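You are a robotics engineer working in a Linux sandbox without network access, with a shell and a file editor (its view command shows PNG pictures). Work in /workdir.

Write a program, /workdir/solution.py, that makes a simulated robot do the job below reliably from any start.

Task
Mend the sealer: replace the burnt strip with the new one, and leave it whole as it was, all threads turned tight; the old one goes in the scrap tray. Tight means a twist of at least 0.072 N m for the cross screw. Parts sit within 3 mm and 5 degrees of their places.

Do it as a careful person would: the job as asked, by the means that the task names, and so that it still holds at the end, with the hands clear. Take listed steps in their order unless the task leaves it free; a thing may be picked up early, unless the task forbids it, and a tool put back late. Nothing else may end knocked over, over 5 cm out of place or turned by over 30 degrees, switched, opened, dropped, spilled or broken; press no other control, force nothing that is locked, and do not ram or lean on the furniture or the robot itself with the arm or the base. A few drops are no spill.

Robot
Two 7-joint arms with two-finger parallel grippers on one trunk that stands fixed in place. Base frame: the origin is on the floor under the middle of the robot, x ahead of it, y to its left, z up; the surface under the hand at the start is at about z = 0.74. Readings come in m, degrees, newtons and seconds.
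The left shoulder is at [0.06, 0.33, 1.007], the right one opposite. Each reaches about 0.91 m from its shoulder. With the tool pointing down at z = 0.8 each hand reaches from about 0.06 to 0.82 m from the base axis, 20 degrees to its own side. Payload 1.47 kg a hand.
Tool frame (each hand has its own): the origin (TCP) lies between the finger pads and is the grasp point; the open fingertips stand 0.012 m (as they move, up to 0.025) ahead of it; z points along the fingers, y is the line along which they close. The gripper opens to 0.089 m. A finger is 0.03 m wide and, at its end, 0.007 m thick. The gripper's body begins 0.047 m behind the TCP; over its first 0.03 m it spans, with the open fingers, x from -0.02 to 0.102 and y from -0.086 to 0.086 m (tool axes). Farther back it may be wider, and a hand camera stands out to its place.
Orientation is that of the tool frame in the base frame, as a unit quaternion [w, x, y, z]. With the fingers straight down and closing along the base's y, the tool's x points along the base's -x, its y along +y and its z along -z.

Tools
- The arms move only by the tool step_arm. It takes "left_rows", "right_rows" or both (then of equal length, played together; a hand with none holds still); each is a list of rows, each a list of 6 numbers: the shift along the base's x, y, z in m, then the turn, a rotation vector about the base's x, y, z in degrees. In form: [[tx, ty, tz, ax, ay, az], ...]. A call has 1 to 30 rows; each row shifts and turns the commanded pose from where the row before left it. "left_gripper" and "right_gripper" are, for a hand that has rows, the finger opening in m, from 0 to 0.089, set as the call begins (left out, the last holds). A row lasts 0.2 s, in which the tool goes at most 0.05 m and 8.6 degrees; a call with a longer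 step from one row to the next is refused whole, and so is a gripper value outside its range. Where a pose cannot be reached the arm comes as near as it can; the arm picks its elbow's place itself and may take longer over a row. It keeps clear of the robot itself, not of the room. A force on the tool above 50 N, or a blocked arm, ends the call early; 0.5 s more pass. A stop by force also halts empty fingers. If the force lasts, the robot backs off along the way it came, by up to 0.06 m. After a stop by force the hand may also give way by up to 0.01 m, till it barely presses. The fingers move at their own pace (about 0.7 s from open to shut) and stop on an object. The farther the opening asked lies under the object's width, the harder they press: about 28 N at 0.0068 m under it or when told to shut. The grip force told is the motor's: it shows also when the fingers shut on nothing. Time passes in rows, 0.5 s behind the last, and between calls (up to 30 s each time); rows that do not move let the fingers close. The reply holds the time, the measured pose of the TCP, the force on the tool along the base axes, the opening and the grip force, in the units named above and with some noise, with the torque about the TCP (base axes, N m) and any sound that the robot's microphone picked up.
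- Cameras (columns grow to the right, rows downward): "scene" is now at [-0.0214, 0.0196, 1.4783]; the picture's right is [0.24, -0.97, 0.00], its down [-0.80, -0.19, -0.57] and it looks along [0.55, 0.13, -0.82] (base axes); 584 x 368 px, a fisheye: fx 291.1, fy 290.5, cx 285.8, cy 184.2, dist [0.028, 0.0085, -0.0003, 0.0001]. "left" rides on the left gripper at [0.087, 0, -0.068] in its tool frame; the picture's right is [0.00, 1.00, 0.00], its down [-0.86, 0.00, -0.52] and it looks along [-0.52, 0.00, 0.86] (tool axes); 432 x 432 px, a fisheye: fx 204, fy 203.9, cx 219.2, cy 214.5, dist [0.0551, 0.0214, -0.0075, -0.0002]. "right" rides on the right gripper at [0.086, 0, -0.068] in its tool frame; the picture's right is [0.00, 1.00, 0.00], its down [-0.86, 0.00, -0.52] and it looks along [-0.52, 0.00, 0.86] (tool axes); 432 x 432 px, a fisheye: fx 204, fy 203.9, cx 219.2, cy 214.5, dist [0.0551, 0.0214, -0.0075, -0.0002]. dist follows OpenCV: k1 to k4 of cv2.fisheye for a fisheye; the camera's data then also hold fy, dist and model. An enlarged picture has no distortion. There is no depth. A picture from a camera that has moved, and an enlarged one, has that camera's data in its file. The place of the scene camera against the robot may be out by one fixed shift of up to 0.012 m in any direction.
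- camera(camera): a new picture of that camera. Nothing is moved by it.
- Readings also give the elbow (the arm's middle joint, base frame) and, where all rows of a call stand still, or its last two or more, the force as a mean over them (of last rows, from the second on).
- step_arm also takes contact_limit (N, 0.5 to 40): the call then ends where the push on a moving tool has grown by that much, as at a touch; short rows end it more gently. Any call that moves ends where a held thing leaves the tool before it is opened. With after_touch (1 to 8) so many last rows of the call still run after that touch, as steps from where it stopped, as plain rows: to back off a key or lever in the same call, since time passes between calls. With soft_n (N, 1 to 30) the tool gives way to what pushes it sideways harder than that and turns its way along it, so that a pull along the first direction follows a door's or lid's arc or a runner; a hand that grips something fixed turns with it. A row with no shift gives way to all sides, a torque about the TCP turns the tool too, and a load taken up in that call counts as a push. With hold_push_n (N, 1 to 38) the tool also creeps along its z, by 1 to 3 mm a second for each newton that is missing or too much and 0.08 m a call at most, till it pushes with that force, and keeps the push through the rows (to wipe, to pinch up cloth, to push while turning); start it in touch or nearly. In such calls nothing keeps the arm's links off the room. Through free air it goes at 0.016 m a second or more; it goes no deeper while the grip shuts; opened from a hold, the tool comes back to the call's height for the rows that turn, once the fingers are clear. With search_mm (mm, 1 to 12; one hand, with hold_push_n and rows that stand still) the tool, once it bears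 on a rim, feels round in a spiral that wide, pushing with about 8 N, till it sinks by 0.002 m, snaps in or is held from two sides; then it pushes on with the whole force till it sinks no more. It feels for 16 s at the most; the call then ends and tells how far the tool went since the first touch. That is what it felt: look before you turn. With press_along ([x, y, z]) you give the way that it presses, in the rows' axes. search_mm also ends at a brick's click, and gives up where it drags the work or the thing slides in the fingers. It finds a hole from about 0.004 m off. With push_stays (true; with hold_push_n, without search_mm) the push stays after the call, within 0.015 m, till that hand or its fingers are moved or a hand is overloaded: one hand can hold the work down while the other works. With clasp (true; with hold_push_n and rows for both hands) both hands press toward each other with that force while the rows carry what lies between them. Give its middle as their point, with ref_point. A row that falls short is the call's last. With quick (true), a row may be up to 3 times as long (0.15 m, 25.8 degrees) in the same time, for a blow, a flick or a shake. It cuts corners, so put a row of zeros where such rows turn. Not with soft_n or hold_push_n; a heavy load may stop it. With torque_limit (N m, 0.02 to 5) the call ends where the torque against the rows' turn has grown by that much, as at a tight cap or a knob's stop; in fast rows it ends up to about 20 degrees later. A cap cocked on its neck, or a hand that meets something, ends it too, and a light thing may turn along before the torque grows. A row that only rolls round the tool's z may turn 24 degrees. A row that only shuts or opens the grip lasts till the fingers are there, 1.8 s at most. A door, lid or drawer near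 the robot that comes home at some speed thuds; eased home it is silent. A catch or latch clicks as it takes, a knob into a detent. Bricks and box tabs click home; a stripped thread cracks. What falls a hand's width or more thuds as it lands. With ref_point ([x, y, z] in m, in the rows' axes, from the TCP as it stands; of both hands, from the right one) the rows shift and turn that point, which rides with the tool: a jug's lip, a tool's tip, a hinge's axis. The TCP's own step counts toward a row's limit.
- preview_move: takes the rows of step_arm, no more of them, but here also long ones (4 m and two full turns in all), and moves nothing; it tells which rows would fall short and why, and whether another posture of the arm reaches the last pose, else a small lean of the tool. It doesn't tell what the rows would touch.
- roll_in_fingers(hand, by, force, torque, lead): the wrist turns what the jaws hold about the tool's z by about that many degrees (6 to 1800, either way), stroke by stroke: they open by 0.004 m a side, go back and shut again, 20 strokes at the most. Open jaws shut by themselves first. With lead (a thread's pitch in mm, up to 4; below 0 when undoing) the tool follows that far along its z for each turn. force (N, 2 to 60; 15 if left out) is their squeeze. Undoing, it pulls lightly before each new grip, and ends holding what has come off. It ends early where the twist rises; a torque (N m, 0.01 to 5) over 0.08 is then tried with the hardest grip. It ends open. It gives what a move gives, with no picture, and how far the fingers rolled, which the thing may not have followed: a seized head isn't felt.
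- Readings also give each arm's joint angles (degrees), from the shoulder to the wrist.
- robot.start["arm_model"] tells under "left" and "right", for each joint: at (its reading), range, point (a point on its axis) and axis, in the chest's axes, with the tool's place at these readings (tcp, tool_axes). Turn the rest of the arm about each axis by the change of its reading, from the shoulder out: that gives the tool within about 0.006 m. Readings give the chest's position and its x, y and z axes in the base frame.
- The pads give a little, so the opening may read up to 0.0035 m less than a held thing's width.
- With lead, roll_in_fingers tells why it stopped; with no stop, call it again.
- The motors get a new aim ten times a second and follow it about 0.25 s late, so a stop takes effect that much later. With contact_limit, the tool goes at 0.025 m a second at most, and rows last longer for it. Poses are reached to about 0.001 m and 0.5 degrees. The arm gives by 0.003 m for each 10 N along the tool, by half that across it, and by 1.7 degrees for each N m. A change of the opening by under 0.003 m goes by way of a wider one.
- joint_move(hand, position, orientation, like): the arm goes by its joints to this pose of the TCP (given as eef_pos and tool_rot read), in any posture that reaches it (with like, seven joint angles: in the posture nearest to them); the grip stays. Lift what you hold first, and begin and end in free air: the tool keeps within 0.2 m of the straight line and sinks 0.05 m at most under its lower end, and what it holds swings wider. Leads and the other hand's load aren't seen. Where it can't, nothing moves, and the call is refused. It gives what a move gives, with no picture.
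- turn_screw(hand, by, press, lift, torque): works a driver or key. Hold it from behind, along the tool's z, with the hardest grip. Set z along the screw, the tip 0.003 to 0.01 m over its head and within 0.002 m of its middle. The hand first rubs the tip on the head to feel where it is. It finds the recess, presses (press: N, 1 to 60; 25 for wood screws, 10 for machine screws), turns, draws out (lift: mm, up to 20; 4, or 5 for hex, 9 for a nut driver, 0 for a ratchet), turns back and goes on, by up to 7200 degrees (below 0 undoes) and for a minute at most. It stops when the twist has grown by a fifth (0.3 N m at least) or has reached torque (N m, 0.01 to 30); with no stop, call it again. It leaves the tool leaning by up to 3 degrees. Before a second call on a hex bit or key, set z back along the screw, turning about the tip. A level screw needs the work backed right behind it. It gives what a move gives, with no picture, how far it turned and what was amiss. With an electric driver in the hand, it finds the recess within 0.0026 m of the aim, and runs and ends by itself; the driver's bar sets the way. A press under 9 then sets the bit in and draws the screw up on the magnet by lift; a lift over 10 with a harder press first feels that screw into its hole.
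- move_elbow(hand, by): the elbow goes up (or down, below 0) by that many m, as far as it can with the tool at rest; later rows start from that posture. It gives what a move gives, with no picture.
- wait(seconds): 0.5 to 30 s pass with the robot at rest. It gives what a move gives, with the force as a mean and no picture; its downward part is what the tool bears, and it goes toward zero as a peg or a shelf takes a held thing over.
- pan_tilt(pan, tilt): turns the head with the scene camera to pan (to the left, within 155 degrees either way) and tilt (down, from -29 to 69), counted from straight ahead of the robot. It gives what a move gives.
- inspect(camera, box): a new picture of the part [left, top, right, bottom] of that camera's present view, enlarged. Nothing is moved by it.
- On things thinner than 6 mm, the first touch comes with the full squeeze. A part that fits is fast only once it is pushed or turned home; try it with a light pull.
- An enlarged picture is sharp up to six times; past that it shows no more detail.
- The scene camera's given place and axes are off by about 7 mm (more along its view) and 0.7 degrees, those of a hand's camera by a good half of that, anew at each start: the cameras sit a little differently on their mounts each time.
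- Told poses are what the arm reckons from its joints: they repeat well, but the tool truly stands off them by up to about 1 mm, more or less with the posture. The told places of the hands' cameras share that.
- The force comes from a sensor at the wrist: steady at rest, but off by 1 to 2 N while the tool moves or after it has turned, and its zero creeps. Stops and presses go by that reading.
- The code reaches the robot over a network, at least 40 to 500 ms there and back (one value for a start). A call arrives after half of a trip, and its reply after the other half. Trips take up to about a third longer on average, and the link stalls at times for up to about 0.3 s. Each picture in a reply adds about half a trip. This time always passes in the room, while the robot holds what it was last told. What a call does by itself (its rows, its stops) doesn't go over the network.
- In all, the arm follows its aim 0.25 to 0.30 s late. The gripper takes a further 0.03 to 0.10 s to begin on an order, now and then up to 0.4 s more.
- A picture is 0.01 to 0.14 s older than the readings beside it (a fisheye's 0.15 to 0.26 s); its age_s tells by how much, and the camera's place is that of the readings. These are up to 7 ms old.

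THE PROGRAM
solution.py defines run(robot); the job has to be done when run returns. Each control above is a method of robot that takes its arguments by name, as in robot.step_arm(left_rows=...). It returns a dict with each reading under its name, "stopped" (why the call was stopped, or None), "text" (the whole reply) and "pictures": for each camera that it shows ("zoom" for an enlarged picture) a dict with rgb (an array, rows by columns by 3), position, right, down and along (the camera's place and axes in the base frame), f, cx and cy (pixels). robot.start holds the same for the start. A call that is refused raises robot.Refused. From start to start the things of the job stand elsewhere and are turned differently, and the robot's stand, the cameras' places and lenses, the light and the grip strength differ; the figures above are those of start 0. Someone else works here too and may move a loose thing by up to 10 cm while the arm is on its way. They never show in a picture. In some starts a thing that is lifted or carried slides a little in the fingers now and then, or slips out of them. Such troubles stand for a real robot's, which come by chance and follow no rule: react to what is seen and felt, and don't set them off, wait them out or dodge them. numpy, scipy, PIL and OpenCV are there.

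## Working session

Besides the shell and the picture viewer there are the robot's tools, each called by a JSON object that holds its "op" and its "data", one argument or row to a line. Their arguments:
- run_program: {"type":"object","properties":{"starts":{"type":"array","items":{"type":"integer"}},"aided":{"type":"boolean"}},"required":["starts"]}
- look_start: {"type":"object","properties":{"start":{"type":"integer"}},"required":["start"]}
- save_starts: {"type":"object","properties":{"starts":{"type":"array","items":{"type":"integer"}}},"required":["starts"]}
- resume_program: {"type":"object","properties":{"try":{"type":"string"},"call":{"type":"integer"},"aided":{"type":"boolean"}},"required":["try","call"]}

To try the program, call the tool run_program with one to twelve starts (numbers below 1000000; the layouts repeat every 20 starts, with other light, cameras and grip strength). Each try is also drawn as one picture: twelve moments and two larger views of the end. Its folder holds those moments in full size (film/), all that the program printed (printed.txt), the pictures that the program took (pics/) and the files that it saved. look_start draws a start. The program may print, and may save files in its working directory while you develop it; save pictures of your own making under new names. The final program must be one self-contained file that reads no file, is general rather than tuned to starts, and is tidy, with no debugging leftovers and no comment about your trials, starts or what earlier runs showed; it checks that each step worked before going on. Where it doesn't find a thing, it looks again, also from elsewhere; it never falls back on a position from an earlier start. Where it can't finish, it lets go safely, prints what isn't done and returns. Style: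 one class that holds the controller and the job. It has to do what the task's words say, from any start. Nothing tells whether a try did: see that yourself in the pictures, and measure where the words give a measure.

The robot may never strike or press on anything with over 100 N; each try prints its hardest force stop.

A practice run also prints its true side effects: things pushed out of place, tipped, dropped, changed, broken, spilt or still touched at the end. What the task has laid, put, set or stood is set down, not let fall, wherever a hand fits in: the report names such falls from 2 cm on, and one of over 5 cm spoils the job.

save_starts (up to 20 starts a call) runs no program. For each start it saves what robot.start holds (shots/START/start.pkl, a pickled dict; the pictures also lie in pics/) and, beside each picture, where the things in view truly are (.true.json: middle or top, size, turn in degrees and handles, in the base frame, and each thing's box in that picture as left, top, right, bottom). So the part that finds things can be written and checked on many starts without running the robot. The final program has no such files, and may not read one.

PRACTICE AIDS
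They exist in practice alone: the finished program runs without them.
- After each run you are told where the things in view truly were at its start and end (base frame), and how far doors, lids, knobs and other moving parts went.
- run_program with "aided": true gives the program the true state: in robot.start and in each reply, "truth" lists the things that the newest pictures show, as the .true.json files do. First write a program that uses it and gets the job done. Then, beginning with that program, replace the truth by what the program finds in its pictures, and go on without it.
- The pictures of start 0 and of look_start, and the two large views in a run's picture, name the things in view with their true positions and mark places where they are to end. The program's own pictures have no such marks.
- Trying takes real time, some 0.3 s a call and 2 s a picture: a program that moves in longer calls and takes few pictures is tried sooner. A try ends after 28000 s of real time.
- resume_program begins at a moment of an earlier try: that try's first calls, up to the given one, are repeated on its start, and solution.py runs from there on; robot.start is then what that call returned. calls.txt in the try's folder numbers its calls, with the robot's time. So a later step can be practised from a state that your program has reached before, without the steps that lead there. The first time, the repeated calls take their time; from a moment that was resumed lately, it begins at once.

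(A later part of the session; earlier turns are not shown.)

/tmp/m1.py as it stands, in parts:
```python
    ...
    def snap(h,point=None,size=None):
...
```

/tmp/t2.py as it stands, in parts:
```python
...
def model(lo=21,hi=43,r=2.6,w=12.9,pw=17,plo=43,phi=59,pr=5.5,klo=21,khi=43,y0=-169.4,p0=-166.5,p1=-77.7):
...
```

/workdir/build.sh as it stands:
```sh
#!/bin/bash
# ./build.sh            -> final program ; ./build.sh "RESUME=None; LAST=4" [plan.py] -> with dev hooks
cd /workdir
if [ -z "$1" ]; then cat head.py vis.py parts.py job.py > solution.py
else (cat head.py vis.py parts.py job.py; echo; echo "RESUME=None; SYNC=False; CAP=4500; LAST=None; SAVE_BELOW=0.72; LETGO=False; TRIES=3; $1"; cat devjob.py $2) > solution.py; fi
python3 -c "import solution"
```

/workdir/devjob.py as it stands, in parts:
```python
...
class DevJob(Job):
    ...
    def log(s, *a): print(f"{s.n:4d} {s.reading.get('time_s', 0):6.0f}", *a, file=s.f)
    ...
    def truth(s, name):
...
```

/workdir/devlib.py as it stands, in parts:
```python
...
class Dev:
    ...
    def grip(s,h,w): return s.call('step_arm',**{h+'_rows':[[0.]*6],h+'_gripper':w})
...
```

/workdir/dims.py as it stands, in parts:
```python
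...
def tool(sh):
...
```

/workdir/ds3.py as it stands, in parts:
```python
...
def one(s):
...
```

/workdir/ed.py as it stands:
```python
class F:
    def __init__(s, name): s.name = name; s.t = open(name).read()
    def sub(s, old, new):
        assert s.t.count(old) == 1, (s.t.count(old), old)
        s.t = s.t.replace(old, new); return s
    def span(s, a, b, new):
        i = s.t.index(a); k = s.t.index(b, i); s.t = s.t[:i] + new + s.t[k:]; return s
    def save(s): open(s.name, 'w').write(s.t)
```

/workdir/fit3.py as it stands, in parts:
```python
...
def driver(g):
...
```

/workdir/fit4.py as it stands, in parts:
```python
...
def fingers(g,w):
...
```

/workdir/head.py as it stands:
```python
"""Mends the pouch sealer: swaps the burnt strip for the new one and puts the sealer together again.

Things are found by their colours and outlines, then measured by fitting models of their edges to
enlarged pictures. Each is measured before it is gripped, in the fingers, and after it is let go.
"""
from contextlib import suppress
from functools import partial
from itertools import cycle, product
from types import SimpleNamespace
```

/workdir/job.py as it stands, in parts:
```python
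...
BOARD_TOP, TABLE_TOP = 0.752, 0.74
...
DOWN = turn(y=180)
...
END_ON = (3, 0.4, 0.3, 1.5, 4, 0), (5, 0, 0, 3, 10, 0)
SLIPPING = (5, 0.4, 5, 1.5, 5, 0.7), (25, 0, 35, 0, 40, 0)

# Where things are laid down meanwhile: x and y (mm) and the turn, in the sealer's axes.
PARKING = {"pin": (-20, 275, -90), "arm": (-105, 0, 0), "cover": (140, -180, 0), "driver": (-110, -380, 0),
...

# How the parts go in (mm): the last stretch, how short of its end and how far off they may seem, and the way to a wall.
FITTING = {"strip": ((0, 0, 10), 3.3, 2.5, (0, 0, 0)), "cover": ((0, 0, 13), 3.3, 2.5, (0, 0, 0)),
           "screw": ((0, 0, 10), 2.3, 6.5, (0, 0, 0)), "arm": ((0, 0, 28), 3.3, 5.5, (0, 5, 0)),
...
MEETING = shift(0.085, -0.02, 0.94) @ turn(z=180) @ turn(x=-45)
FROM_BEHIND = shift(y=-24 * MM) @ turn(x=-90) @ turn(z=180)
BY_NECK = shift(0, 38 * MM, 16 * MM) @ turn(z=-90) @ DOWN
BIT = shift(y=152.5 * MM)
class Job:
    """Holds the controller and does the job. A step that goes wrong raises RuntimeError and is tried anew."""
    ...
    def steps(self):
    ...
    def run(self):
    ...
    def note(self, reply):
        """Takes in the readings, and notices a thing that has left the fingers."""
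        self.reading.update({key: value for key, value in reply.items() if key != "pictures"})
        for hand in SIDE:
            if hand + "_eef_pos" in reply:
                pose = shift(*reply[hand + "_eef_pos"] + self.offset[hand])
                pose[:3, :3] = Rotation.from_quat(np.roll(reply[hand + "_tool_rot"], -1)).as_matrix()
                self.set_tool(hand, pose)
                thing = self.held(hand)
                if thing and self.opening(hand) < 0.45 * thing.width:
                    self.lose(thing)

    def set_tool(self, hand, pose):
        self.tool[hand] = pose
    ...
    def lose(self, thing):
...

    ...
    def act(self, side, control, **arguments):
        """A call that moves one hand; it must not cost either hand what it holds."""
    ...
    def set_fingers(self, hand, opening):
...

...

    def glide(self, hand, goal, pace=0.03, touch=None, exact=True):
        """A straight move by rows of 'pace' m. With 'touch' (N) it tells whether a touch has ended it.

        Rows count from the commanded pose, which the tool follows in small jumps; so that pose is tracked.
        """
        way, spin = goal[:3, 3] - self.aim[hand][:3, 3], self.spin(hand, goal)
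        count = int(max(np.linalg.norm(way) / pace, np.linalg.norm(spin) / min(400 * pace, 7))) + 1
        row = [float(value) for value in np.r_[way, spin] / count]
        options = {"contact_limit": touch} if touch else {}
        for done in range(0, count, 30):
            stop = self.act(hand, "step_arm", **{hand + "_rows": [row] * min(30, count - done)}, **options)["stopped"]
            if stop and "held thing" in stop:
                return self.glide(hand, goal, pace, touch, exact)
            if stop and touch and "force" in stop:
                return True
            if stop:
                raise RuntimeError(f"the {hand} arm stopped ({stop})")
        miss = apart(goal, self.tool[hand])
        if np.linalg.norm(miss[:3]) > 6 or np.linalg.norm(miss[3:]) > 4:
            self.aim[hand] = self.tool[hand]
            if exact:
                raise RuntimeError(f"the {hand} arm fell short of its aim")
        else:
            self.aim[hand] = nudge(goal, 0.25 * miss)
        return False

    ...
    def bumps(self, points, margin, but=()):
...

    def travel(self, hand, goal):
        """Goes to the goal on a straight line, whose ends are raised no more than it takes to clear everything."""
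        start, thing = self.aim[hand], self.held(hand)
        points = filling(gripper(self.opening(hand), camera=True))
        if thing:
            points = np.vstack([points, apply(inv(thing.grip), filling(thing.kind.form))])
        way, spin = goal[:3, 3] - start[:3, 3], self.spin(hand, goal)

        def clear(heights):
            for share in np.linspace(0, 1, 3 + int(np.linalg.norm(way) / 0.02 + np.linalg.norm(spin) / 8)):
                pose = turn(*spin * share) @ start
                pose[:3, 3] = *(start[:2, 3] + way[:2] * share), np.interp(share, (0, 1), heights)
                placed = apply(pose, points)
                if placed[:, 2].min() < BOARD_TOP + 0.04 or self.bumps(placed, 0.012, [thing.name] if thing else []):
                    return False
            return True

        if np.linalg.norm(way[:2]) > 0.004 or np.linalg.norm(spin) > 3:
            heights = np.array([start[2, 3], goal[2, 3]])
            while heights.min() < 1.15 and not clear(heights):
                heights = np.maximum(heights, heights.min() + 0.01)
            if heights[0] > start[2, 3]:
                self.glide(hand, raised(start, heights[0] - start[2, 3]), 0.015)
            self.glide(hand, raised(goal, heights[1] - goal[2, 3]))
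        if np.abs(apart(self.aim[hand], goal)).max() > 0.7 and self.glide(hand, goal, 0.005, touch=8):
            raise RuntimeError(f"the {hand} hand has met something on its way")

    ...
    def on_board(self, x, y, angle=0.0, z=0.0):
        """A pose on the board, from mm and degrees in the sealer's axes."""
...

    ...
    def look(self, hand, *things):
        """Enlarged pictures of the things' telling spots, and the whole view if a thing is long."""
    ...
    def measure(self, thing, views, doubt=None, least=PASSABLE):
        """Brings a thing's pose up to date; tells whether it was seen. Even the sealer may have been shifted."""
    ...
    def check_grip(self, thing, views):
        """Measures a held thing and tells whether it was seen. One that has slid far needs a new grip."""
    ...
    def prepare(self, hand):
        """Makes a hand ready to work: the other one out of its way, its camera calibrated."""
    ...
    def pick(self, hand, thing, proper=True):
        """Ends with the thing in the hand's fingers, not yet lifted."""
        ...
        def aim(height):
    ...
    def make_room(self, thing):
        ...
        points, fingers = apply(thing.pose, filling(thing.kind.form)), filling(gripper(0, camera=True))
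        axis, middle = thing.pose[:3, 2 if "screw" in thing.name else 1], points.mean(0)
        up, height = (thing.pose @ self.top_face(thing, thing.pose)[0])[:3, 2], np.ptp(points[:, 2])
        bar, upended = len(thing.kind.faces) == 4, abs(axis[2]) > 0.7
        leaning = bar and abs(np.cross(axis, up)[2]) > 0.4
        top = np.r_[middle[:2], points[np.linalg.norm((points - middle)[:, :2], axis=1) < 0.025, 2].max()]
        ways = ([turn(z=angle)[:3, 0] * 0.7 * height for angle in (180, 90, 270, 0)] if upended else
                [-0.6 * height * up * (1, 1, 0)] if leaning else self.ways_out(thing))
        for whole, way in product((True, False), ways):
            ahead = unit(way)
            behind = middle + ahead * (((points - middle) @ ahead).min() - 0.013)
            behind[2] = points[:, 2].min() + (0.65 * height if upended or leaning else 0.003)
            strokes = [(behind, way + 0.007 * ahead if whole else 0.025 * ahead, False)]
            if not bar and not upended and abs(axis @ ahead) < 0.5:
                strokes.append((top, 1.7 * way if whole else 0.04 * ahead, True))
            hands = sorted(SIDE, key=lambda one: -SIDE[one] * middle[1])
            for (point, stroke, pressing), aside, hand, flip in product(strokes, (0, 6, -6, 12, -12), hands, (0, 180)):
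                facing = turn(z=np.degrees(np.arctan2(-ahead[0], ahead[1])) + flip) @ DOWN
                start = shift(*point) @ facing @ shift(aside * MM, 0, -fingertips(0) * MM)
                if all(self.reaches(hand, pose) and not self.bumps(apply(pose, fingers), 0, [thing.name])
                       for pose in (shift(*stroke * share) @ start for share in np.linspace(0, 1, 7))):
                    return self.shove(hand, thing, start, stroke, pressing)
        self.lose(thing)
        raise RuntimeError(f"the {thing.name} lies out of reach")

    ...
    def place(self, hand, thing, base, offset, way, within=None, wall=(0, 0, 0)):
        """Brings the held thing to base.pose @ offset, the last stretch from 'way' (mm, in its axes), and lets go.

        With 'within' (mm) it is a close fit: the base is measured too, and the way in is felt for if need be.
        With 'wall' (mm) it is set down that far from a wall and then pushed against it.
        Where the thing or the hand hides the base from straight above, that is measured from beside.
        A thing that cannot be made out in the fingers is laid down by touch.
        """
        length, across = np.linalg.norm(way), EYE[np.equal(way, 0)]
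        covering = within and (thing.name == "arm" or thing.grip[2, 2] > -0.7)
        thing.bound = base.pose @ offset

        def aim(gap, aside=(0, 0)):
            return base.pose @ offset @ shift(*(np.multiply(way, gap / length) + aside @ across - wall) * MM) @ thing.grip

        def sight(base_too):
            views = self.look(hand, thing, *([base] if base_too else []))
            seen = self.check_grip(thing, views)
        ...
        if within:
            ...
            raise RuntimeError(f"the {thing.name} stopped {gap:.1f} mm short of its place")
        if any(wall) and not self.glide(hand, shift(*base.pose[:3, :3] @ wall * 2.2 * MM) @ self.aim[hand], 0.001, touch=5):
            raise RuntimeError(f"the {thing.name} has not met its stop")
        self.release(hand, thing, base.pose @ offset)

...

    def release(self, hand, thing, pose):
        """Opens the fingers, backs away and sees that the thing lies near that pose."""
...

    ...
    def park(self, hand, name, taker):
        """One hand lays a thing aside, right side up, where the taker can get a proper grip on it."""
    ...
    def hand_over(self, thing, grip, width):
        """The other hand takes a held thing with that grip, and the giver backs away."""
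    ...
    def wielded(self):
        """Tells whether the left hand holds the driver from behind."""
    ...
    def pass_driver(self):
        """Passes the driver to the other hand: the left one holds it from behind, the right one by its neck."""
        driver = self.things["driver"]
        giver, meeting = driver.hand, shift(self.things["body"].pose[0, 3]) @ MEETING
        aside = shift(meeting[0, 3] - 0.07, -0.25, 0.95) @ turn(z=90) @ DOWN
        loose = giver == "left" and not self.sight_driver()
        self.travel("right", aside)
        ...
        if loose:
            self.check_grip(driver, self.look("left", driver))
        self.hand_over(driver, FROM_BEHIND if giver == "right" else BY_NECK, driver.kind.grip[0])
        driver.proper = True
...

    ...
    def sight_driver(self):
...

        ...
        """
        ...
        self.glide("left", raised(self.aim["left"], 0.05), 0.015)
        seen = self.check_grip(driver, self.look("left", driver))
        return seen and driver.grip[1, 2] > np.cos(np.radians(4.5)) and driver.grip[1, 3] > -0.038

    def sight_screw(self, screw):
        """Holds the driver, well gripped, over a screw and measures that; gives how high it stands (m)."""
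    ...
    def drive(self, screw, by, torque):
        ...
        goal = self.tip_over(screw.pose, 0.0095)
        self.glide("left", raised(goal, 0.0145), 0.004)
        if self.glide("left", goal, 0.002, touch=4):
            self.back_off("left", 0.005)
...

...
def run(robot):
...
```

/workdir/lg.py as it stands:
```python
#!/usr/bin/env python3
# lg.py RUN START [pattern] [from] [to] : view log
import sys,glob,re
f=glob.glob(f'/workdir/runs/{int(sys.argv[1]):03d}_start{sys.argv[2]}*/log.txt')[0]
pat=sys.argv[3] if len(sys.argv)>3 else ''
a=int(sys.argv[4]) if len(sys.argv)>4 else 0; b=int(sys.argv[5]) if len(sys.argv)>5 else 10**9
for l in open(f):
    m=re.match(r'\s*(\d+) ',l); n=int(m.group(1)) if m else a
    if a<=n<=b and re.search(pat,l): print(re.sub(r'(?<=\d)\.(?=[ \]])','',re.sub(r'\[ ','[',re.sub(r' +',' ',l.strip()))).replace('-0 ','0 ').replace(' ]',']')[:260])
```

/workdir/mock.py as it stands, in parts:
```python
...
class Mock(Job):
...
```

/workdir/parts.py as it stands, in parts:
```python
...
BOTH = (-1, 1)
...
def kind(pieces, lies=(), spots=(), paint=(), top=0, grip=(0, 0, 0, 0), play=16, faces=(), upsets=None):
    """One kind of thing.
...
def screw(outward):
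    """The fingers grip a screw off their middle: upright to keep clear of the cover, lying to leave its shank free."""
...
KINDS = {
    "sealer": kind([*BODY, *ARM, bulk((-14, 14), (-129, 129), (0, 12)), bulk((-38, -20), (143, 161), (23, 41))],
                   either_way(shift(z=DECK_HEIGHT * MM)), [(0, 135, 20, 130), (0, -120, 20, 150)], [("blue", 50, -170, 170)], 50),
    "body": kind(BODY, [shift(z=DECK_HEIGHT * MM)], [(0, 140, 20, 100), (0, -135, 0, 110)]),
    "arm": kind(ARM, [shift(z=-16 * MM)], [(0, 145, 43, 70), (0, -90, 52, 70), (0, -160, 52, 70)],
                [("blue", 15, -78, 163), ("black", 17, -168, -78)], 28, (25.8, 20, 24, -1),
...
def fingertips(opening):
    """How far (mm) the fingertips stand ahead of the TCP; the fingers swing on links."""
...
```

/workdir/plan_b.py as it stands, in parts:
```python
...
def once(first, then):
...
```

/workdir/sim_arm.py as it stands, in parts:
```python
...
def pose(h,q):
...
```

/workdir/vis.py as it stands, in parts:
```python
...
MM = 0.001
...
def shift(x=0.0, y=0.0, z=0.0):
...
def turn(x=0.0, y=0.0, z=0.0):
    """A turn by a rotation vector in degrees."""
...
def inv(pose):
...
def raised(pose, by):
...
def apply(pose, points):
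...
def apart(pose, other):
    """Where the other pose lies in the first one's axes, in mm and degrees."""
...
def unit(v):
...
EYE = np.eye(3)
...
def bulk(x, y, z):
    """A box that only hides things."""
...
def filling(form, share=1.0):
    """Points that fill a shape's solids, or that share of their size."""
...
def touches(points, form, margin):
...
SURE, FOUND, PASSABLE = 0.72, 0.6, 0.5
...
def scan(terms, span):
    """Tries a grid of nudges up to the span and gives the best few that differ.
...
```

```bash
cd /workdir; cp job.py job_v8.py; cat > /tmp/e1.py <<'E'
import sys; sys.path.insert(0,'/workdir')
from ed import F
f=F('job.py')
f.sub('''SLIPPING = (5, 0.4, 5, 1.5, 5, 0.7), (25, 0, 35, 0, 40, 0)
''','''SLIPPING = (5, 0.4, 5, 1.5, 5, 0.7), (25, 0, 35, 0, 40, 0)
WRENCHED = (3, 3, 3, 3, 3, 0.7), (0, 9, 0, 10, 0, 0)
''')
f.sub('''    def glide(self, hand, goal, pace=0.03, touch=None, exact=True):''','''    def glide(self, hand, goal, pace=0.03, touch=None, exact=True, again=True):''')
f.sub('''                return self.glide(hand, goal, pace, touch, exact)
            if stop and touch''','''                return self.glide(hand, goal, pace, touch, exact, again)
            if stop and touch''')
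f.sub('''            self.aim[hand] = self.tool[hand]
            if exact:
''','''            self.aim[hand] = self.tool[hand]
            if exact and again and np.linalg.norm(self.reading[hand + "_ft_force"]) < 5:
                return self.glide(hand, goal, pace, touch, again=False)
            if exact:
''')
f.sub('''        """Goes to the goal on a straight line, whose ends are raised no more than it takes to clear everything."""
''','''        """Goes to the goal on a straight line, whose ends are raised no more than it takes to clear everything.

        The upright driver is given room to slide out of the fingers.
        """
''')
f.sub('''            points = np.vstack([points, apply(inv(thing.grip), filling(thing.kind.form))])
''','''            own = apply(inv(thing.grip), filling(thing.kind.form))
            points = np.vstack([points, own, own + (0, 0, 0.04 * (hand == "left" and self.wielded()))])
''')
f.sub('''        length, across = np.linalg.norm(way), EYE[np.equal(way, 0)]
''','''        length, across = np.linalg.norm(way), EYE[np.equal(way, 0)] * (np.where(wall, 0.2, 2) if any(wall) else 1)
''')
f.span('''        if any(wall) and not self.glide(hand, shift(*base.pose''','''        self.release(hand, thing, base.pose @ offset)''','''        if any(wall):
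            self.push_home(hand, thing, base.pose @ offset, wall)
''')
f.sub('''    def release(self, hand, thing, pose):''','''    def push_home(self, hand, thing, place, wall):
        """Pushes a thing against a wall; a little harder if it stops before it can be there."""
        for force in (5, 7, 9):
            met = self.glide(hand, shift(*place[:3, :3] @ wall * 2.2 * MM) @ self.aim[hand], 0.001, touch=force)
            if met and apart(place, thing.pose)[:3] @ unit(wall) > -0.5:
                return
        if not met:
            raise RuntimeError(f"the {thing.name} has not met its stop")

    def release(self, hand, thing, pose):''')
f.sub('''        """Passes the driver to the other hand: the left one holds it from behind, the right one by its neck."""
''','''        """Passes the driver to the other hand: the left one holds it from behind, the right one by its neck.

        If it is held badly, the right hand first looks at it from the side.
        """
''')
f.sub('''            self.check_grip(driver, self.look("left", driver))
        self.hand_over''','''            self.set_fingers("right", 70)
            self.travel("right", driver.pose @ BY_NECK @ shift(z=-0.1))
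            self.measure(driver, self.look("right", driver), SLIPPING)
            self.measure(driver, self.look("right", driver) + self.look("left", driver), WRENCHED, FOUND)
        self.hand_over''')
f.sub('''        seen = self.check_grip(driver, self.look("left", driver))
''','''        seen = self.measure(driver, self.look("left", driver), least=SURE)
''')
f.sub('''        self.glide("left", raised(goal, 0.0145), 0.004)
''','''        if self.glide("left", raised(goal, 0.0145), 0.004, touch=4):
            raise RuntimeError("the driver has slid in the fingers")
''')
f.save()
E
python3 /tmp/e1.py; grep -n 'def unit' -A4 vis.py; ./lg.py 038 200 'STEP 1[3-9]|TROUBLE|SLIP|SPOT|DRAG|END|truth cross screw ' | tail -22 | cut -c1-150;  ./lg.py 038 205 'STEP 1[3-9]|TROUBLE|SLIP|SPOT|DRAG|END|truth cross screw ' | tail -22| cut -c1-150; ./lg.py 038 207 'STEP 1[3-9]|TROUBLE|SLIP|SPOT|DRAG|END|truth cross screw ' | tail -32| cut -c1-150
```

```text
53:def unit(v):
54-    return v / np.maximum(np.linalg.norm(v, axis=-1, keepdims=True), 1e-12)
55-
56-
57-def dot(a, b):
960 2320 SPOT left screw left False
1022 2498 SPOT left screw right False
1022 2498 truth cross screw [-89 -107 -59] yaw 112.0 tilt 78 z [-66 -51]
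1092 2702 SPOT left screw right False
1118 2760 SPOT left screw left False
1179 2921 SPOT left screw left False
1240 3090 SPOT left screw right [-84.34 -104.71 -57.5 -72.44 37.72 -45.76]
1240 3090 truth cross screw [-89 -107 -59] yaw 112.0 tilt 78 z [-66 -51]
1240 3090 TROUBLE the left screw lies out of reach
1301 3277 SPOT left screw right False
1301 3277 truth cross screw [-89 -107 -59] yaw 112.0 tilt 78 z [-66 -51]
1354 3438 SPOT left screw left False
1424 3638 SPOT left screw left False
1486 3821 SPOT left screw right False
1486 3821 truth cross screw [-89 -107 -59] yaw 112.0 tilt 78 z [-66 -51]
1565 4043 SPOT left screw right False
1591 4101 SPOT left screw left False
1661 4302 SPOT left screw left False
1723 4474 SPOT left screw right [-84.25 -104.63 -57.5 -71.9 39.23 -47.59]
1723 4474 truth cross screw [-89 -107 -59] yaw 112.0 tilt 78 z [-66 -51]
1723 4474 TROUBLE the left screw lies out of reach
1723 4474 END real 4989
424 977 truth cross screw [1 117 3] yaw 36.0 tilt 0 z [-5 11]
424 977 truth cross screw [1 -119 4] yaw 109.0 tilt 0 z [-4 12]
443 1053 truth cross screw [1 117 4] yaw -21.0 tilt 0 z [-4 12]
443 1053 truth cross screw [1 -119 4] yaw 109.0 tilt 0 z [-4 12]
519 1162 truth cross screw [-59 -260 -50] yaw 109.0 tilt 0 z [-58 -42]
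555 1211 truth cross screw [-58 -306 -50] yaw -22.0 tilt 0 z [-58 -42]
555 1211 truth cross screw [-59 -260 -50] yaw 109.0 tilt 0 z [-58 -42]
748 1412 STEP 13 set the left screw in real 2230
792 1462 truth cross screw [0 117 4] yaw -24.0 tilt 0 z [-4 12]
792 1462 STEP 14 set the right screw in real 2309
809 1489 SLIP right screw induced [-28.43 -187.27 42.18 -0.16 0.32 -0.25]
809 1489 TROUBLE the right screw slipped out of the fingers
873 1627 SPOT right screw right [-33.2 -194.47 -57.5 -78.2 13.31 -16.15]
873 1627 truth cross screw [1 117 4] yaw -24.0 tilt 0 z [-4 12]
873 1627 truth cross screw [-34 -200 -59] yaw 154.0 tilt 78 z [-66 -51]
873 1627 DRAG right screw left [16 -16 0] from [-33.2 -194.47 -57.5 -78.2 13.31 -16.15]
878 1652 TROUBLE the left hand has met something on its way
880 1656 DRAG right screw left [16 -16 0] from [-33.2 -194.47 -57.5 -78.2 13.31 -16.15]
882 1660 TROUBLE the left hand has met something on its way
884 1664 DRAG right screw left [16 -16 0] from [-33.2 -194.47 -57.5 -78.2 13.31 -16.15]
886 1669 TROUBLE the left hand has met something on its way
886 1669 END real 2547
384 1015 truth cross screw [0 -119 4] yaw -167.0 tilt 0 z [-4 12]
403 1108 truth cross screw [0 117 3] yaw -77.0 tilt 0 z [-5 11]
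403 1108 truth cross screw [0 -119 4] yaw -167.0 tilt 0 z [-4 12]
422 1202 truth cross screw [-1 117 4] yaw -66.0 tilt 0 z [-4 12]
422 1202 truth cross screw [-1 -119 4] yaw -167.0 tilt 0 z [-4 12]
440 1238 truth cross screw [-1 117 4] yaw -78.0 tilt 0 z [-4 12]
440 1238 truth cross screw [-1 -119 4] yaw -167.0 tilt 0 z [-4 12]
519 1376 truth cross screw [-60 -261 -50] yaw -166.0 tilt 0 z [-58 -42]
563 1447 truth cross screw [-59 -306 -50] yaw -79.0 tilt 0 z [-58 -42]
563 1447 truth cross screw [-60 -261 -50] yaw -166.0 tilt 0 z [-58 -42]
752 1710 STEP 13 set the left screw in real 2529
770 1745 SLIP left screw induced [-52.97 -260.95 62.03 -0.32 0.08 -0.21]
770 1745 TROUBLE the left screw slipped out of the fingers
840 1944 SPOT left screw right [-9.41 -153.84 12 0 0 0]
840 1944 truth cross screw [-50 -272 -59] yaw -70.0 tilt 78 z [-66 -51]
840 1944 TROUBLE the left screw lies out of reach
873 2035 SPOT left screw right False
903 2116 SPOT left screw left False
964 2293 SPOT left screw left False
1001 2395 TROUBLE the left arm fell short of its aim
1028 2460 SPOT left screw right False
1057 2534 SPOT left screw left False
1109 2680 SPOT left screw left False
1188 2902 SPOT left screw left False
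1277 3156 SPOT left screw right False
1277 3156 truth cross screw [-50 -272 -59] yaw -70.0 tilt 78 z [-66 -51]
1302 3213 SPOT left screw left False
1371 3421 SPOT left screw left False
1386 3447 SPOT left screw left False
1420 3546 SPOT left screw right False
1420 3546 TROUBLE the left screw is nowhere to be seen
1420 3546 END real 4092
```

```bash
cd /workdir; cat > /tmp/e2.py <<'E'
import sys; sys.path.insert(0,'/workdir')
from ed import F
f=F('job.py')
f.sub('''        for whole, way in product((True, False), ways):''','''        for margin, whole, way in product((0.004, 0), (True, False), ways):''')
f.sub('''not self.bumps(apply(pose, fingers), 0, [thing.name])''','''not self.bumps(apply(pose, fingers), margin, [thing.name])''')
f.sub('''        self.lose(thing)
        raise RuntimeError(f"the {thing.name} lies out of reach")
''','''        self.move_neighbour(thing)

    def move_neighbour(self, thing):
        """Takes away a loose thing on the board that lies too close to this one."""
        points = apply(thing.pose, filling(thing.kind.form))
        for name, hand in CARRIER.items():
            other = self.things[name]
            if other is not thing and other.pose is not None and other.pose[2, 3] < BOARD_TOP + 0.03 \\
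                    and touches(apply(inv(other.pose), points), other.kind.form, 0.025) \\
                    and all(np.linalg.norm(other.pose[:2, 3] - spot) > 0.01 for spot in self.blocked):
                self.blocked.append(other.pose[:2, 3])
                return self.park(hand, name, hand)
        self.lose(thing)
        raise RuntimeError(f"the {thing.name} lies out of reach")
''')
f.sub('''
# How the parts go in''','''CARRIER = {"arm": "left", "pin": "left", "new strip": "left", "cover": "right", "driver": "right"}

# How the parts go in''')
f.save()
E
python3 /tmp/e2.py; cat >> plan_b.py <<'E'
_PLAN2 = PLAN
def PLAN(s, L):
    if MODE != 'W': return _PLAN2(s, L)
    T = s.things; driver = T['driver']
    def wrench():
        s.pass_driver(); d = s.rng.choice((0.0, 0.02, 0.036, 0.044)); meeting = shift(T['body'].pose[0, 3]) @ MEETING
        s.travel('right', meeting @ driver.grip)
        s.hand_over(driver, shift(y=0.02 - d) @ FROM_BEHIND, 27); driver.doubt = END_ON
        s.travel('right', shift(meeting[0, 3] - 0.07, -0.25, 0.95) @ turn(z=90) @ DOWN); s.prepare('left')
        yaw, push = s.rng.choice((0, 0, 20, 160, 180)), s.rng.uniform(0.025, 0.075)
        up = turn(z=yaw) @ DOWN; goal = shift(*s.on_board(66, 40, 0, 12)[:3, 3] - (up @ inv(driver.grip) @ BIT)[:3, 3]) @ up
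        s.travel('left', goal); s.glide('left', shift(-0.02 - push) @ goal, 0.004, touch=7, exact=False)
        s.log('WRENCH d', d, 'yaw', yaw, 'push', round(push * 1000), 'went', np.round(apart(goal, s.tool['left'])[0]))
        s.glide('left', raised(s.aim['left'], 0.1), 0.01, exact=False); s.snap('left'); s.truth('driver')
    def test(): return ('T wrench', once(wrench, lambda: s.sight_screw(T['right screw'])))
    k = [t for t, _ in L].index('tighten the right screw') + 1
    return L[:k] + [test(), ('T wrench 2', test()[1])] + L[k:]
E
sed -n 1,60p mock.py; cat /tmp/m1.py; awk 'length>120{print FILENAME": "FNR": "length}' head.py vis.py parts.py job.py
```

```text
"""Offline check of the control flow: perfect arms, no physics, fits return what is believed."""
import pickle, sys, time, traceback
src = ''.join(open(f'/workdir/{n}.py').read() for n in ('head', 'vis', 'parts', 'job')); exec(compile(src, 'SOL', 'exec'))
np.set_printoptions(precision=1, suppress=True, linewidth=200)
class Robot:
    class Refused(Exception): pass
    def __init__(s, n): s.start = pickle.load(open(f'/workdir/shots/{n}/start.pkl', 'rb'))
class Mock(Job):
    def __init__(s, n, B):
        super().__init__(Robot(n)); s.T = dict(s.tool); s.w = {h: 89 for h in SIDE}; s.rows = 0; s.true = {}; s.width = 0; s.verbose = False
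        body = s.things['body']; body.pose = s.anchor = shift(B[0] * MM, B[1] * MM, .814); s.correction = {h: np.zeros(6) for h in SIDE}
        for name in set(PLACES) - {'new strip'}: s.things[name].pose = s.things[name].rested = body.pose @ PLACES[name]
        s.things['fixtures'].pose = body.pose
        for name, at, lie in (('new strip', (-130, 270), 1), ('tray', (78, -335), 0), ('driver', (-141, -349), 0), ('left holder', (-61, -260), 0), ('right holder', (-61, -305), 0)):
            s.things[name].pose = s.on_board(*at) @ KINDS[name].lies[lie]
        s.driver_home = s.things['driver'].pose
    def call(s, control, **k):
        r = dict(stopped=None, turned=0)
        for h in SIDE:
            for row in k.get(h + '_rows', ()):
                assert np.linalg.norm(row[:3]) <= .05 and np.linalg.norm(row[3:]) <= 8.6, row
                p = s.T[h][:3, 3] + row[:3]; s.T[h] = turn(*row[3:]) @ s.T[h]; s.T[h][:3, 3] = p; s.rows += 1
            if h + '_gripper' in k:
                assert 0 <= k[h + '_gripper'] <= .089; s.w[h] = k[h + '_gripper'] / MM or s.width
            r.update({h + '_eef_pos': s.T[h][:3, 3].copy(), h + '_tool_rot': np.roll(Rotation.from_matrix(s.T[h][:3, :3]).as_quat(), 1), h + '_opening': s.w[h] * MM,
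                      h + '_joint angles': [*POSTURE[:6], POSTURE[6] + s.swivel(h, s.T[h])]})
        if control == 'turn_screw':
            r.update(turned=k['by'] if k['by'] < 0 else 10, stopped=None if k['by'] < 0 else 'the twist has grown')
            s.screw.pose = s.things['body'].pose @ PLACES[s.screw.name] @ shift(z=THREAD * (k['by'] < 0))
        s.note(r); return r
    def drive(s, screw, *a): s.screw = screw; return super().drive(screw, *a)
    def glide(s, hand, goal, pace=.03, touch=None, exact=True):
        who = sys._getframe(1).f_code.co_name
        if who == 'sight_driver' and touch: super().glide(hand, raised(goal, .045)); return True
        if who == 'feel_in' and pace < .002 and s.stuck: s.stuck -= 1; super().glide(hand, raised(goal, .008)); return True
        super().glide(hand, goal, pace, touch, exact); return who == 'place' and pace == .001
    stuck = 0
    def reach_for(s, hand, thing, grip, by_feel):
        s.width = s.top_face(thing, thing.pose)[1]
        if s.verbose: print('   reach', hand, thing.name, apart(s.things['body'].pose, thing.pose), s.width)
        super().reach_for(hand, thing, grip, by_feel)
    def hand_over(s, thing, grip, width):
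        s.width = width; super().hand_over(thing, grip, width)
        if s.verbose: print('   over', thing.name, thing.hand, thing.grip[:3, 2], thing.grip[:3, 3] * 1000, width)
    def shove(s, hand, thing, start, way, pressing):
        up = abs(thing.pose[2, 2 if 'screw' in thing.name else 1]) > .7 or thing.name == 'arm' and .5 < thing.pose[2, 2] < .9
        s.width = 0; s.true[thing.name] = shift(*thing.pose[:2, 3] + way[:2], BOARD_TOP) @ KINDS[thing.name].lies[0] if up else shift(*(way / 1.7 if pressing else way - .007 * unit(way))) @ thing.pose
        if s.verbose: print('   shove', hand, thing.name, way * 1000, apart(s.things['body'].pose, start @ DOWN), pressing)
        super().shove(hand, thing, start, way, pressing)
    def snap(s, *a): s.settled = True; return None
    def match(s, thing, views, doubt, span): return thing.pose, .95
    def spot(s, thing, hand, point): thing.pose = s.true[thing.name]; return True
    def release(s, hand, thing, pose):
        super().release(hand, thing, pose)
        if s.verbose: print('   released', hand, thing.name, apart(s.things['body'].pose, pose))
    def steps(s): return [x for x in super().steps() if 'find' not in x[0]]
if __name__ == '__main__':
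    for B in ():
        m = Mock(0, B); t = time.time(); m.run(); print(B, m.rows * .2, 's of rows', round(time.time() - t), 's')
    def case(upto, name, pose, then, B=(402, 30)):
import sys; sys.path.insert(0,'/workdir')
import mock; from mock import *
import ds
m=Mock(0,(402,30)); m.run(); print(m.rows*.2, m.threaded)
# stuck unthread
m=Mock(0,(402,30))
for title,step in m.steps()[:5]: step()
oc=m.call
def call(control,**k):
    r=oc(control,**k)
    if 'ref_point' in k:
        print([round(sum(x[i] for x in k['right_rows']),4) for i in (2,5)],np.round(k['ref_point'],4),end='; ')
        m.reading['right_ft_force']=[0,0,-3. if any(x[2]>0 or x[5] for x in k['right_rows']) else 0]
    return r
m.call=call
try: m.take_out('right screw')
except RuntimeError as e: print(e, m.threaded)
# spot with real views
for s in (190,185):
    d,views=ds.case(s); m=Mock(0,(402,30))
    for n,p in d['things'].items(): m.things[n].pose=p
    B=d['things']['body']; t=m.things['right screw']; t.pose=None; t.rested=B@PLACES['right screw']@shift(z=THREAD)
    wide=[v for v in views if v['lens']['f']<760][:4]; it=iter(wide)
    def snap(h,point=None,size=None):
        if size==0.2: return next(it)
        return max(views,key=lambda v:v['lens']['f']*inside(v,project(v,apply(inv(v['pose']),point)),50))
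    m.snap=snap; m.match=lambda *a: Job.match(m,*a); m.T['right']=m.tool['right']=m.aim['right']=d['tool']['right']
    js=m.judge_screw
    def j(*a):
        t0=time.time(); r=js(*a); print('  ',apart(B,a[2][0])[:3],apart(B,r[0])[:3],round(r[1],2),round(time.time()-t0)); return r
    m.judge_screw=j
    print(Job.spot(m,t,'right',d['tool']['right'][:3,3]*(1,1,0)+(0,0,.752)),ds.CASES[s])
vis.py: 337: 121
vis.py: 374: 124
vis.py: 416: 121
parts.py: 38: 125
parts.py: 58: 122
parts.py: 80: 130
parts.py: 115: 124
job.py: 255: 121
job.py: 406: 121
job.py: 800: 122
job.py: 829: 122
job.py: 978: 122
```

```bash
cd /workdir; sed -i 's/shift(y=0.02 - d) @ FROM_BEHIND/shift(y=0.017 - d) @ FROM_BEHIND/' plan_b.py
sed -i "s/def glide(s, hand, goal, pace=.03, touch=None, exact=True):/def glide(s, hand, goal, pace=.03, touch=None, exact=True, again=True):/; s/return who == 'place' and pace == .001/return who == 'push_home'/" mock.py
for x in vis.py:337 vis.py:374 vis.py:416 parts.py:38 parts.py:58 parts.py:80 parts.py:115 job.py:255 job.py:406 job.py:800 job.py:829 job.py:978; do f=${x%:*}; n=${x#*:}; echo "--$x"; sed -n "$((n-1)),$((n+1))p" $f; done
```

```text
--vis.py:337
        step *= 1.1
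    ticks = [np.arange(-count, count + 1) * step / lever for count, lever in zip(np.round(span * levers / step), levers)]
    shifts, turns = (np.stack(np.meshgrid(*axes), -1).reshape(-1, 3) for axes in (ticks[:3], ticks[3:]))
--vis.py:374
            break
        nudges = scan([(view, form, seen @ middle, covers) for view, form, seen, covers in terms], np.multiply(span, share))
        best = max(best, *(refine(nudge(middle, by)) for by in nudges), key=lambda result: result[1])
--vis.py:416
def sightings(view, paint, level, area, cell, covers):
    """The likeliest places (score, x, y, angle) of a painted thing, or else a speck, in an area of the level's plane."""
    ticks = [np.arange(low + 3, high - 3, cell) * MM for low, high in area]
--parts.py:38
    return [(shift(z=(low + high) / 2 * MM) @ turn(y=roll) @ shift(z=-(low + depth / 2) * MM), width)
            for roll, depth, width in ((90, 2 * half, high - low), (-90, 2 * half, high - low), (180, high - low, 2 * half))]

--parts.py:58
    return kind([lathe(2, (0, 0, 0), profile, [1, 3, 4, 5], [1, 3])],
                [turn(z=angle) @ lying for angle in range(0, 360, 24)], [(0, 0, -2, 38)], (), 4, (9, outward, -1, 1), 5.5,
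                [(inv(lying) @ shift(0, (15 - outward) * MM, 1.5 * MM), 9)],
--parts.py:80
    "sealer": kind([*BODY, *ARM, bulk((-14, 14), (-129, 129), (0, 12)), bulk((-38, -20), (143, 161), (23, 41))],
                   either_way(shift(z=DECK_HEIGHT * MM)), [(0, 135, 20, 130), (0, -120, 20, 150)], [("blue", 50, -170, 170)], 50),
    "body": kind(BODY, [shift(z=DECK_HEIGHT * MM)], [(0, 140, 20, 100), (0, -135, 0, 110)]),
--parts.py:115
        [*(roughly(0.6, line((42.5 * s, -112, 0), (42.5 * s, 112, 0))) for s in BOTH),
         *(roughly(0.6, line((-30, 125 * s, 0), (30, 125 * s, 0))) for s in BOTH), bulk((-42, 42), (-124, 124), (-20, -16)),
         *(bulk((39 * s, 42 * s)[::s], (-124, 124), (-20, 0)) for s in BOTH),
--job.py:255
            with suppress(self.robot.Refused):
                self.act(hand, "joint_move", hand=hand, position=goal[:3, 3].tolist(), orientation=quaternion, like=like)

--job.py:406
        return [footing for rank, footing in enumerate(footings)
                if all(np.abs(apart(better, footing)).max() > 4 for better in footings[:rank])][:5 if model.paint else 8]

--job.py:800
            rows = [[0.0, 0.0, rise / 8, 0.0, 0.0, angle / 8]] * 8 + [[0.0] * 6] * 3
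            self.act(hand, "step_arm", **{hand + "_rows": rows}, ref_point=(screw.pose - self.tool[hand])[:3, 3].tolist())
            return self.reading[hand + "_ft_force"][2]
--job.py:829
        def aim(gap, aside=(0, 0)):
            return base.pose @ offset @ shift(*(np.multiply(way, gap / length) + aside @ across - wall) * MM) @ thing.grip

--job.py:978
        along = thing.grip[1, 3] + (0.048 if thing.grip[1, 3] < 0.005 else -0.048)
        grips = [axes @ shift(0, along, thing.kind.grip[2] * MM) @ turn(z=angle) @ DOWN @ shift(z=-fingertips(width) * MM)
                 for angle in (90, -90)]
```

```bash
cd /workdir; cat > /tmp/e3.py <<'E'
import sys; sys.path.insert(0,'/workdir')
from ed import F
f=F('vis.py')
f.sub('''    ticks = [np.arange(-count, count + 1) * step / lever for count, lever in zip(np.round(span * levers / step), levers)]
''','''    counts = np.round(span * levers / step)
    ticks = [np.arange(-count, count + 1) * step / lever for count, lever in zip(counts, levers)]
''')
f.sub('''        nudges = scan([(view, form, seen @ middle, covers) for view, form, seen, covers in terms], np.multiply(span, share))
''','''        centred = [(view, form, seen @ middle, covers) for view, form, seen, covers in terms]
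        nudges = scan(centred, np.multiply(span, share))
''')
f.sub('''or else a speck, in an area of the level's plane."""''','''or else a speck, in an area of a level."""''')
f.save()
f=F('parts.py')
f.sub('''    return [(shift(z=(low + high) / 2 * MM) @ turn(y=roll) @ shift(z=-(low + depth / 2) * MM), width)
            for roll, depth, width in ((90, 2 * half, high - low), (-90, 2 * half, high - low), (180, high - low, 2 * half))]
''','''    sides = (90, 2 * half, high - low), (-90, 2 * half, high - low), (180, high - low, 2 * half)
    return [(shift(z=(low + high) / 2 * MM) @ turn(y=roll) @ shift(z=-(low + depth / 2) * MM), width)
            for roll, depth, width in sides]
''')
f.sub('''[(0, 0, -2, 38)], (), 4, (9, outward, -1, 1), 5.5,
                [(inv(lying)''','''[(0, 0, -2, 38)], (), 4,
                (9, outward, -1, 1), 5.5, [(inv(lying)''')
f.sub('''(0, -120, 20, 150)], [("blue", 50, -170, 170)], 50),''','''(0, -120, 20, 150)],
                   [("blue", 50, -170, 170)], 50),''')
f.sub('''(30, 125 * s, 0))) for s in BOTH), bulk((-42, 42), (-124, 124), (-20, -16)),''','''(30, 125 * s, 0))) for s in BOTH),
         bulk((-42, 42), (-124, 124), (-20, -16)),''')
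f.save()
f=F('job.py')
f.sub('''                self.act(hand, "joint_move", hand=hand, position=goal[:3, 3].tolist(), orientation=quaternion, like=like)''','''                self.act(hand, "joint_move", hand=hand, position=goal[:3, 3].tolist(), orientation=quaternion,
                         like=like)''')
f.sub('''        return [footing for rank, footing in enumerate(footings)
                if all(np.abs(apart(better, footing)).max() > 4 for better in footings[:rank])][:5 if model.paint else 8]
''','''        distinct = [footing for rank, footing in enumerate(footings)
                    if all(np.abs(apart(better, footing)).max() > 4 for better in footings[:rank])]
        return distinct[:5 if model.paint else 8]
''')
f.sub('''            self.act(hand, "step_arm", **{hand + "_rows": rows}, ref_point=(screw.pose - self.tool[hand])[:3, 3].tolist())
''','''            pivot = (screw.pose - self.tool[hand])[:3, 3].tolist()
            self.act(hand, "step_arm", **{hand + "_rows": rows}, ref_point=pivot)
''')
f.sub('''            return base.pose @ offset @ shift(*(np.multiply(way, gap / length) + aside @ across - wall) * MM) @ thing.grip
''','''            off = np.multiply(way, gap / length) + aside @ across - wall
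            return base.pose @ offset @ shift(*off * MM) @ thing.grip
''')
f.sub('''        grips = [axes @ shift(0, along, thing.kind.grip[2] * MM) @ turn(z=angle) @ DOWN @ shift(z=-fingertips(width) * MM)
                 for angle in (90, -90)]
''','''        tips = axes @ shift(0, along, thing.kind.grip[2] * MM)
        grips = [tips @ turn(z=angle) @ DOWN @ shift(z=-fingertips(width) * MM) for angle in (90, -90)]
''')
f.save()
E
python3 /tmp/e3.py; awk 'length>120{print FILENAME": "FNR": "length}' head.py vis.py parts.py job.py
cat > /tmp/m2.py <<'E'
import sys; sys.path.insert(0,'/workdir')
import mock; from mock import *
import random
for B in ((402,-20),(402,130),(502,-20)):
    m=Mock(0,B); m.run(); print(B,m.rows*.2)
# loose hand-over, with log of heights
m=Mock(0,(402,30)); S=m.steps()
for t,s in S[:3]: s()
g=m.glide
def glide(hand,goal,*a,**k):
    print('  ',sys._getframe(1).f_code.co_name,hand,np.round(goal[:3,3]*1000),round(m.rows*.2))
    who=sys._getframe(1).f_code.co_name
    if who=='sight_driver' and k.get('touch'): Job.glide(m,hand,raised(goal,.045)); return True
    Job.glide(m,hand,goal,*a,**k); return False
m.glide=glide
m.things['driver'].grip=shift(y=-.02)@m.things['driver'].grip
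m.sight_screw(m.things['left screw'])
# screw against the arm
m=Mock(0,(402,30)); S=m.steps()
for t,s in S[:6]: s()
m.verbose=True; t=m.things['left screw']; t.pose=m.on_board(-84,-105,-50)@KINDS['left screw'].lies[0]; t.rested=shift(z=1); t0=time.time()
m.pick('right',t,False); print(time.time()-t0)
E
python3 /tmp/m2.py
```

```text
The sealer is mended.
(402, -20) 594.2
The sealer is mended.
(402, 130) 594.0
The sealer is mended.
(502, -20) 596.8000000000001
   travel left [ 402.  -88. 1063.] 128
   travel left [ 482.   40. 1063.] 128
   travel left [482.  40. 973.] 130
   sight_driver left [482.  40. 883.] 133
   sight_driver left [482.  40. 978.] 134
   travel left [ 482.   40. 1058.] 135
   travel left [ 402.  148. 1058.] 136
   travel left [ 402.  148. 1027.] 137
   shove right left screw [  -0. -103.    0.] [-71.5 -84.2 -34.8  -0.   -0.   -0. ] False
   reach left left screw [ -81.7 -199.1  -57.5  -73.6   34.3  -41.6] 9
   released left left screw [100.  -77.  -57.5 -79.    0.    0. ]
   reach right left screw [100.  -77.  -57.5 -79.    0.    0. ] 9
1.1152715682983398
```

```bash
cd /workdir; sed -i 's/^m=Mock(0,(402,30)); S=m.steps()\nfor t,s in S\[:6\]//' /tmp/m2.py; cat > /tmp/m3.py <<'E'
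import sys; sys.path.insert(0,'/workdir')
import mock; from mock import *
for B in ((402,-20),(402,130),(502,-20)):
    m=Mock(0,B); S=m.steps()
    for t,s in S[:6]: s()
    m.verbose=True; t=m.things['left screw']; t.pose=m.on_board(-86,-105,-50)@KINDS['left screw'].lies[0]; t.rested=shift(z=1); t0=time.time()
    try: m.pick('right',t,False)
    except RuntimeError as e: print(e)
    print(B,time.time()-t0)
E
python3 /tmp/m3.py; ./build.sh "MODE='W'; CAP=5400; TRIES=6; LETGO=True; SAVE_BELOW=0.6" plan_b.py
```

```text
   shove right left screw [  -0. -111.    0.] [-73.5 -84.2 -34.8  -0.   -0.   -0. ] False
   reach left left screw [ -83.7 -207.1  -57.5  -73.6   34.3  -41.6] 9
   released left left screw [100.  -77.  -57.5 -79.    0.    0. ]
   reach right left screw [100.  -77.  -57.5 -79.    0.    0. ] 9
(402, -20) 0.9964675903320312
   shove left left screw [  -0. -111.    0.] [-73.5 -84.2 -34.8  -0.   -0.   -0. ] False
   reach left left screw [ -83.7 -207.1  -57.5  -73.6   34.3  -41.6] 9
   released left left screw [100.  -77.  -57.5 -79.    0.    0. ]
   reach right left screw [100.  -77.  -57.5 -79.    0.    0. ] 9
(402, 130) 1.3794646263122559
   shove right left screw [  -0. -111.    0.] [-73.5 -84.2 -34.8  -0.   -0.   -0. ] False
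   reach left left screw [ -83.7 -207.1  -57.5  -73.6   34.3  -41.6] 9
   released left left screw [100.  -77.  -57.5 -79.    0.    0. ]
   reach right left screw [100.  -77.  -57.5 -79.    0.    0. ] 9
(502, -20) 0.9967665672302246
```

```bash
cd /workdir; sed -i 's/-86,-105,-50/-91,-105,-50/' /tmp/m3.py; python3 /tmp/m3.py
```

```text
   reach left arm [-105.  -10.  -78.    0.    0.    0.] 25.8
   released left arm [-145.  -10.  -78.    0.    0.    0.]
   reach right left screw [ -88.7 -103.1  -57.5  -73.6   34.3  -41.6] 9
(402, -20) 0.528709888458252
   reach left arm [-105.  -10.  -78.    0.    0.    0.] 25.8
   released left arm [-145.  -10.  -78.    0.    0.    0.]
   reach right left screw [ -88.7 -103.1  -57.5  -73.6   34.3  -41.6] 9
(402, 130) 0.47245073318481445
   reach left arm [-105.  -10.  -78.    0.    0.    0.] 25.8
   released left arm [-145.  -10.  -78.    0.    0.    0.]
   reach right left screw [ -88.7 -103.1  -57.5  -73.6   34.3  -41.6] 9
(502, -20) 0.5161359310150146
```

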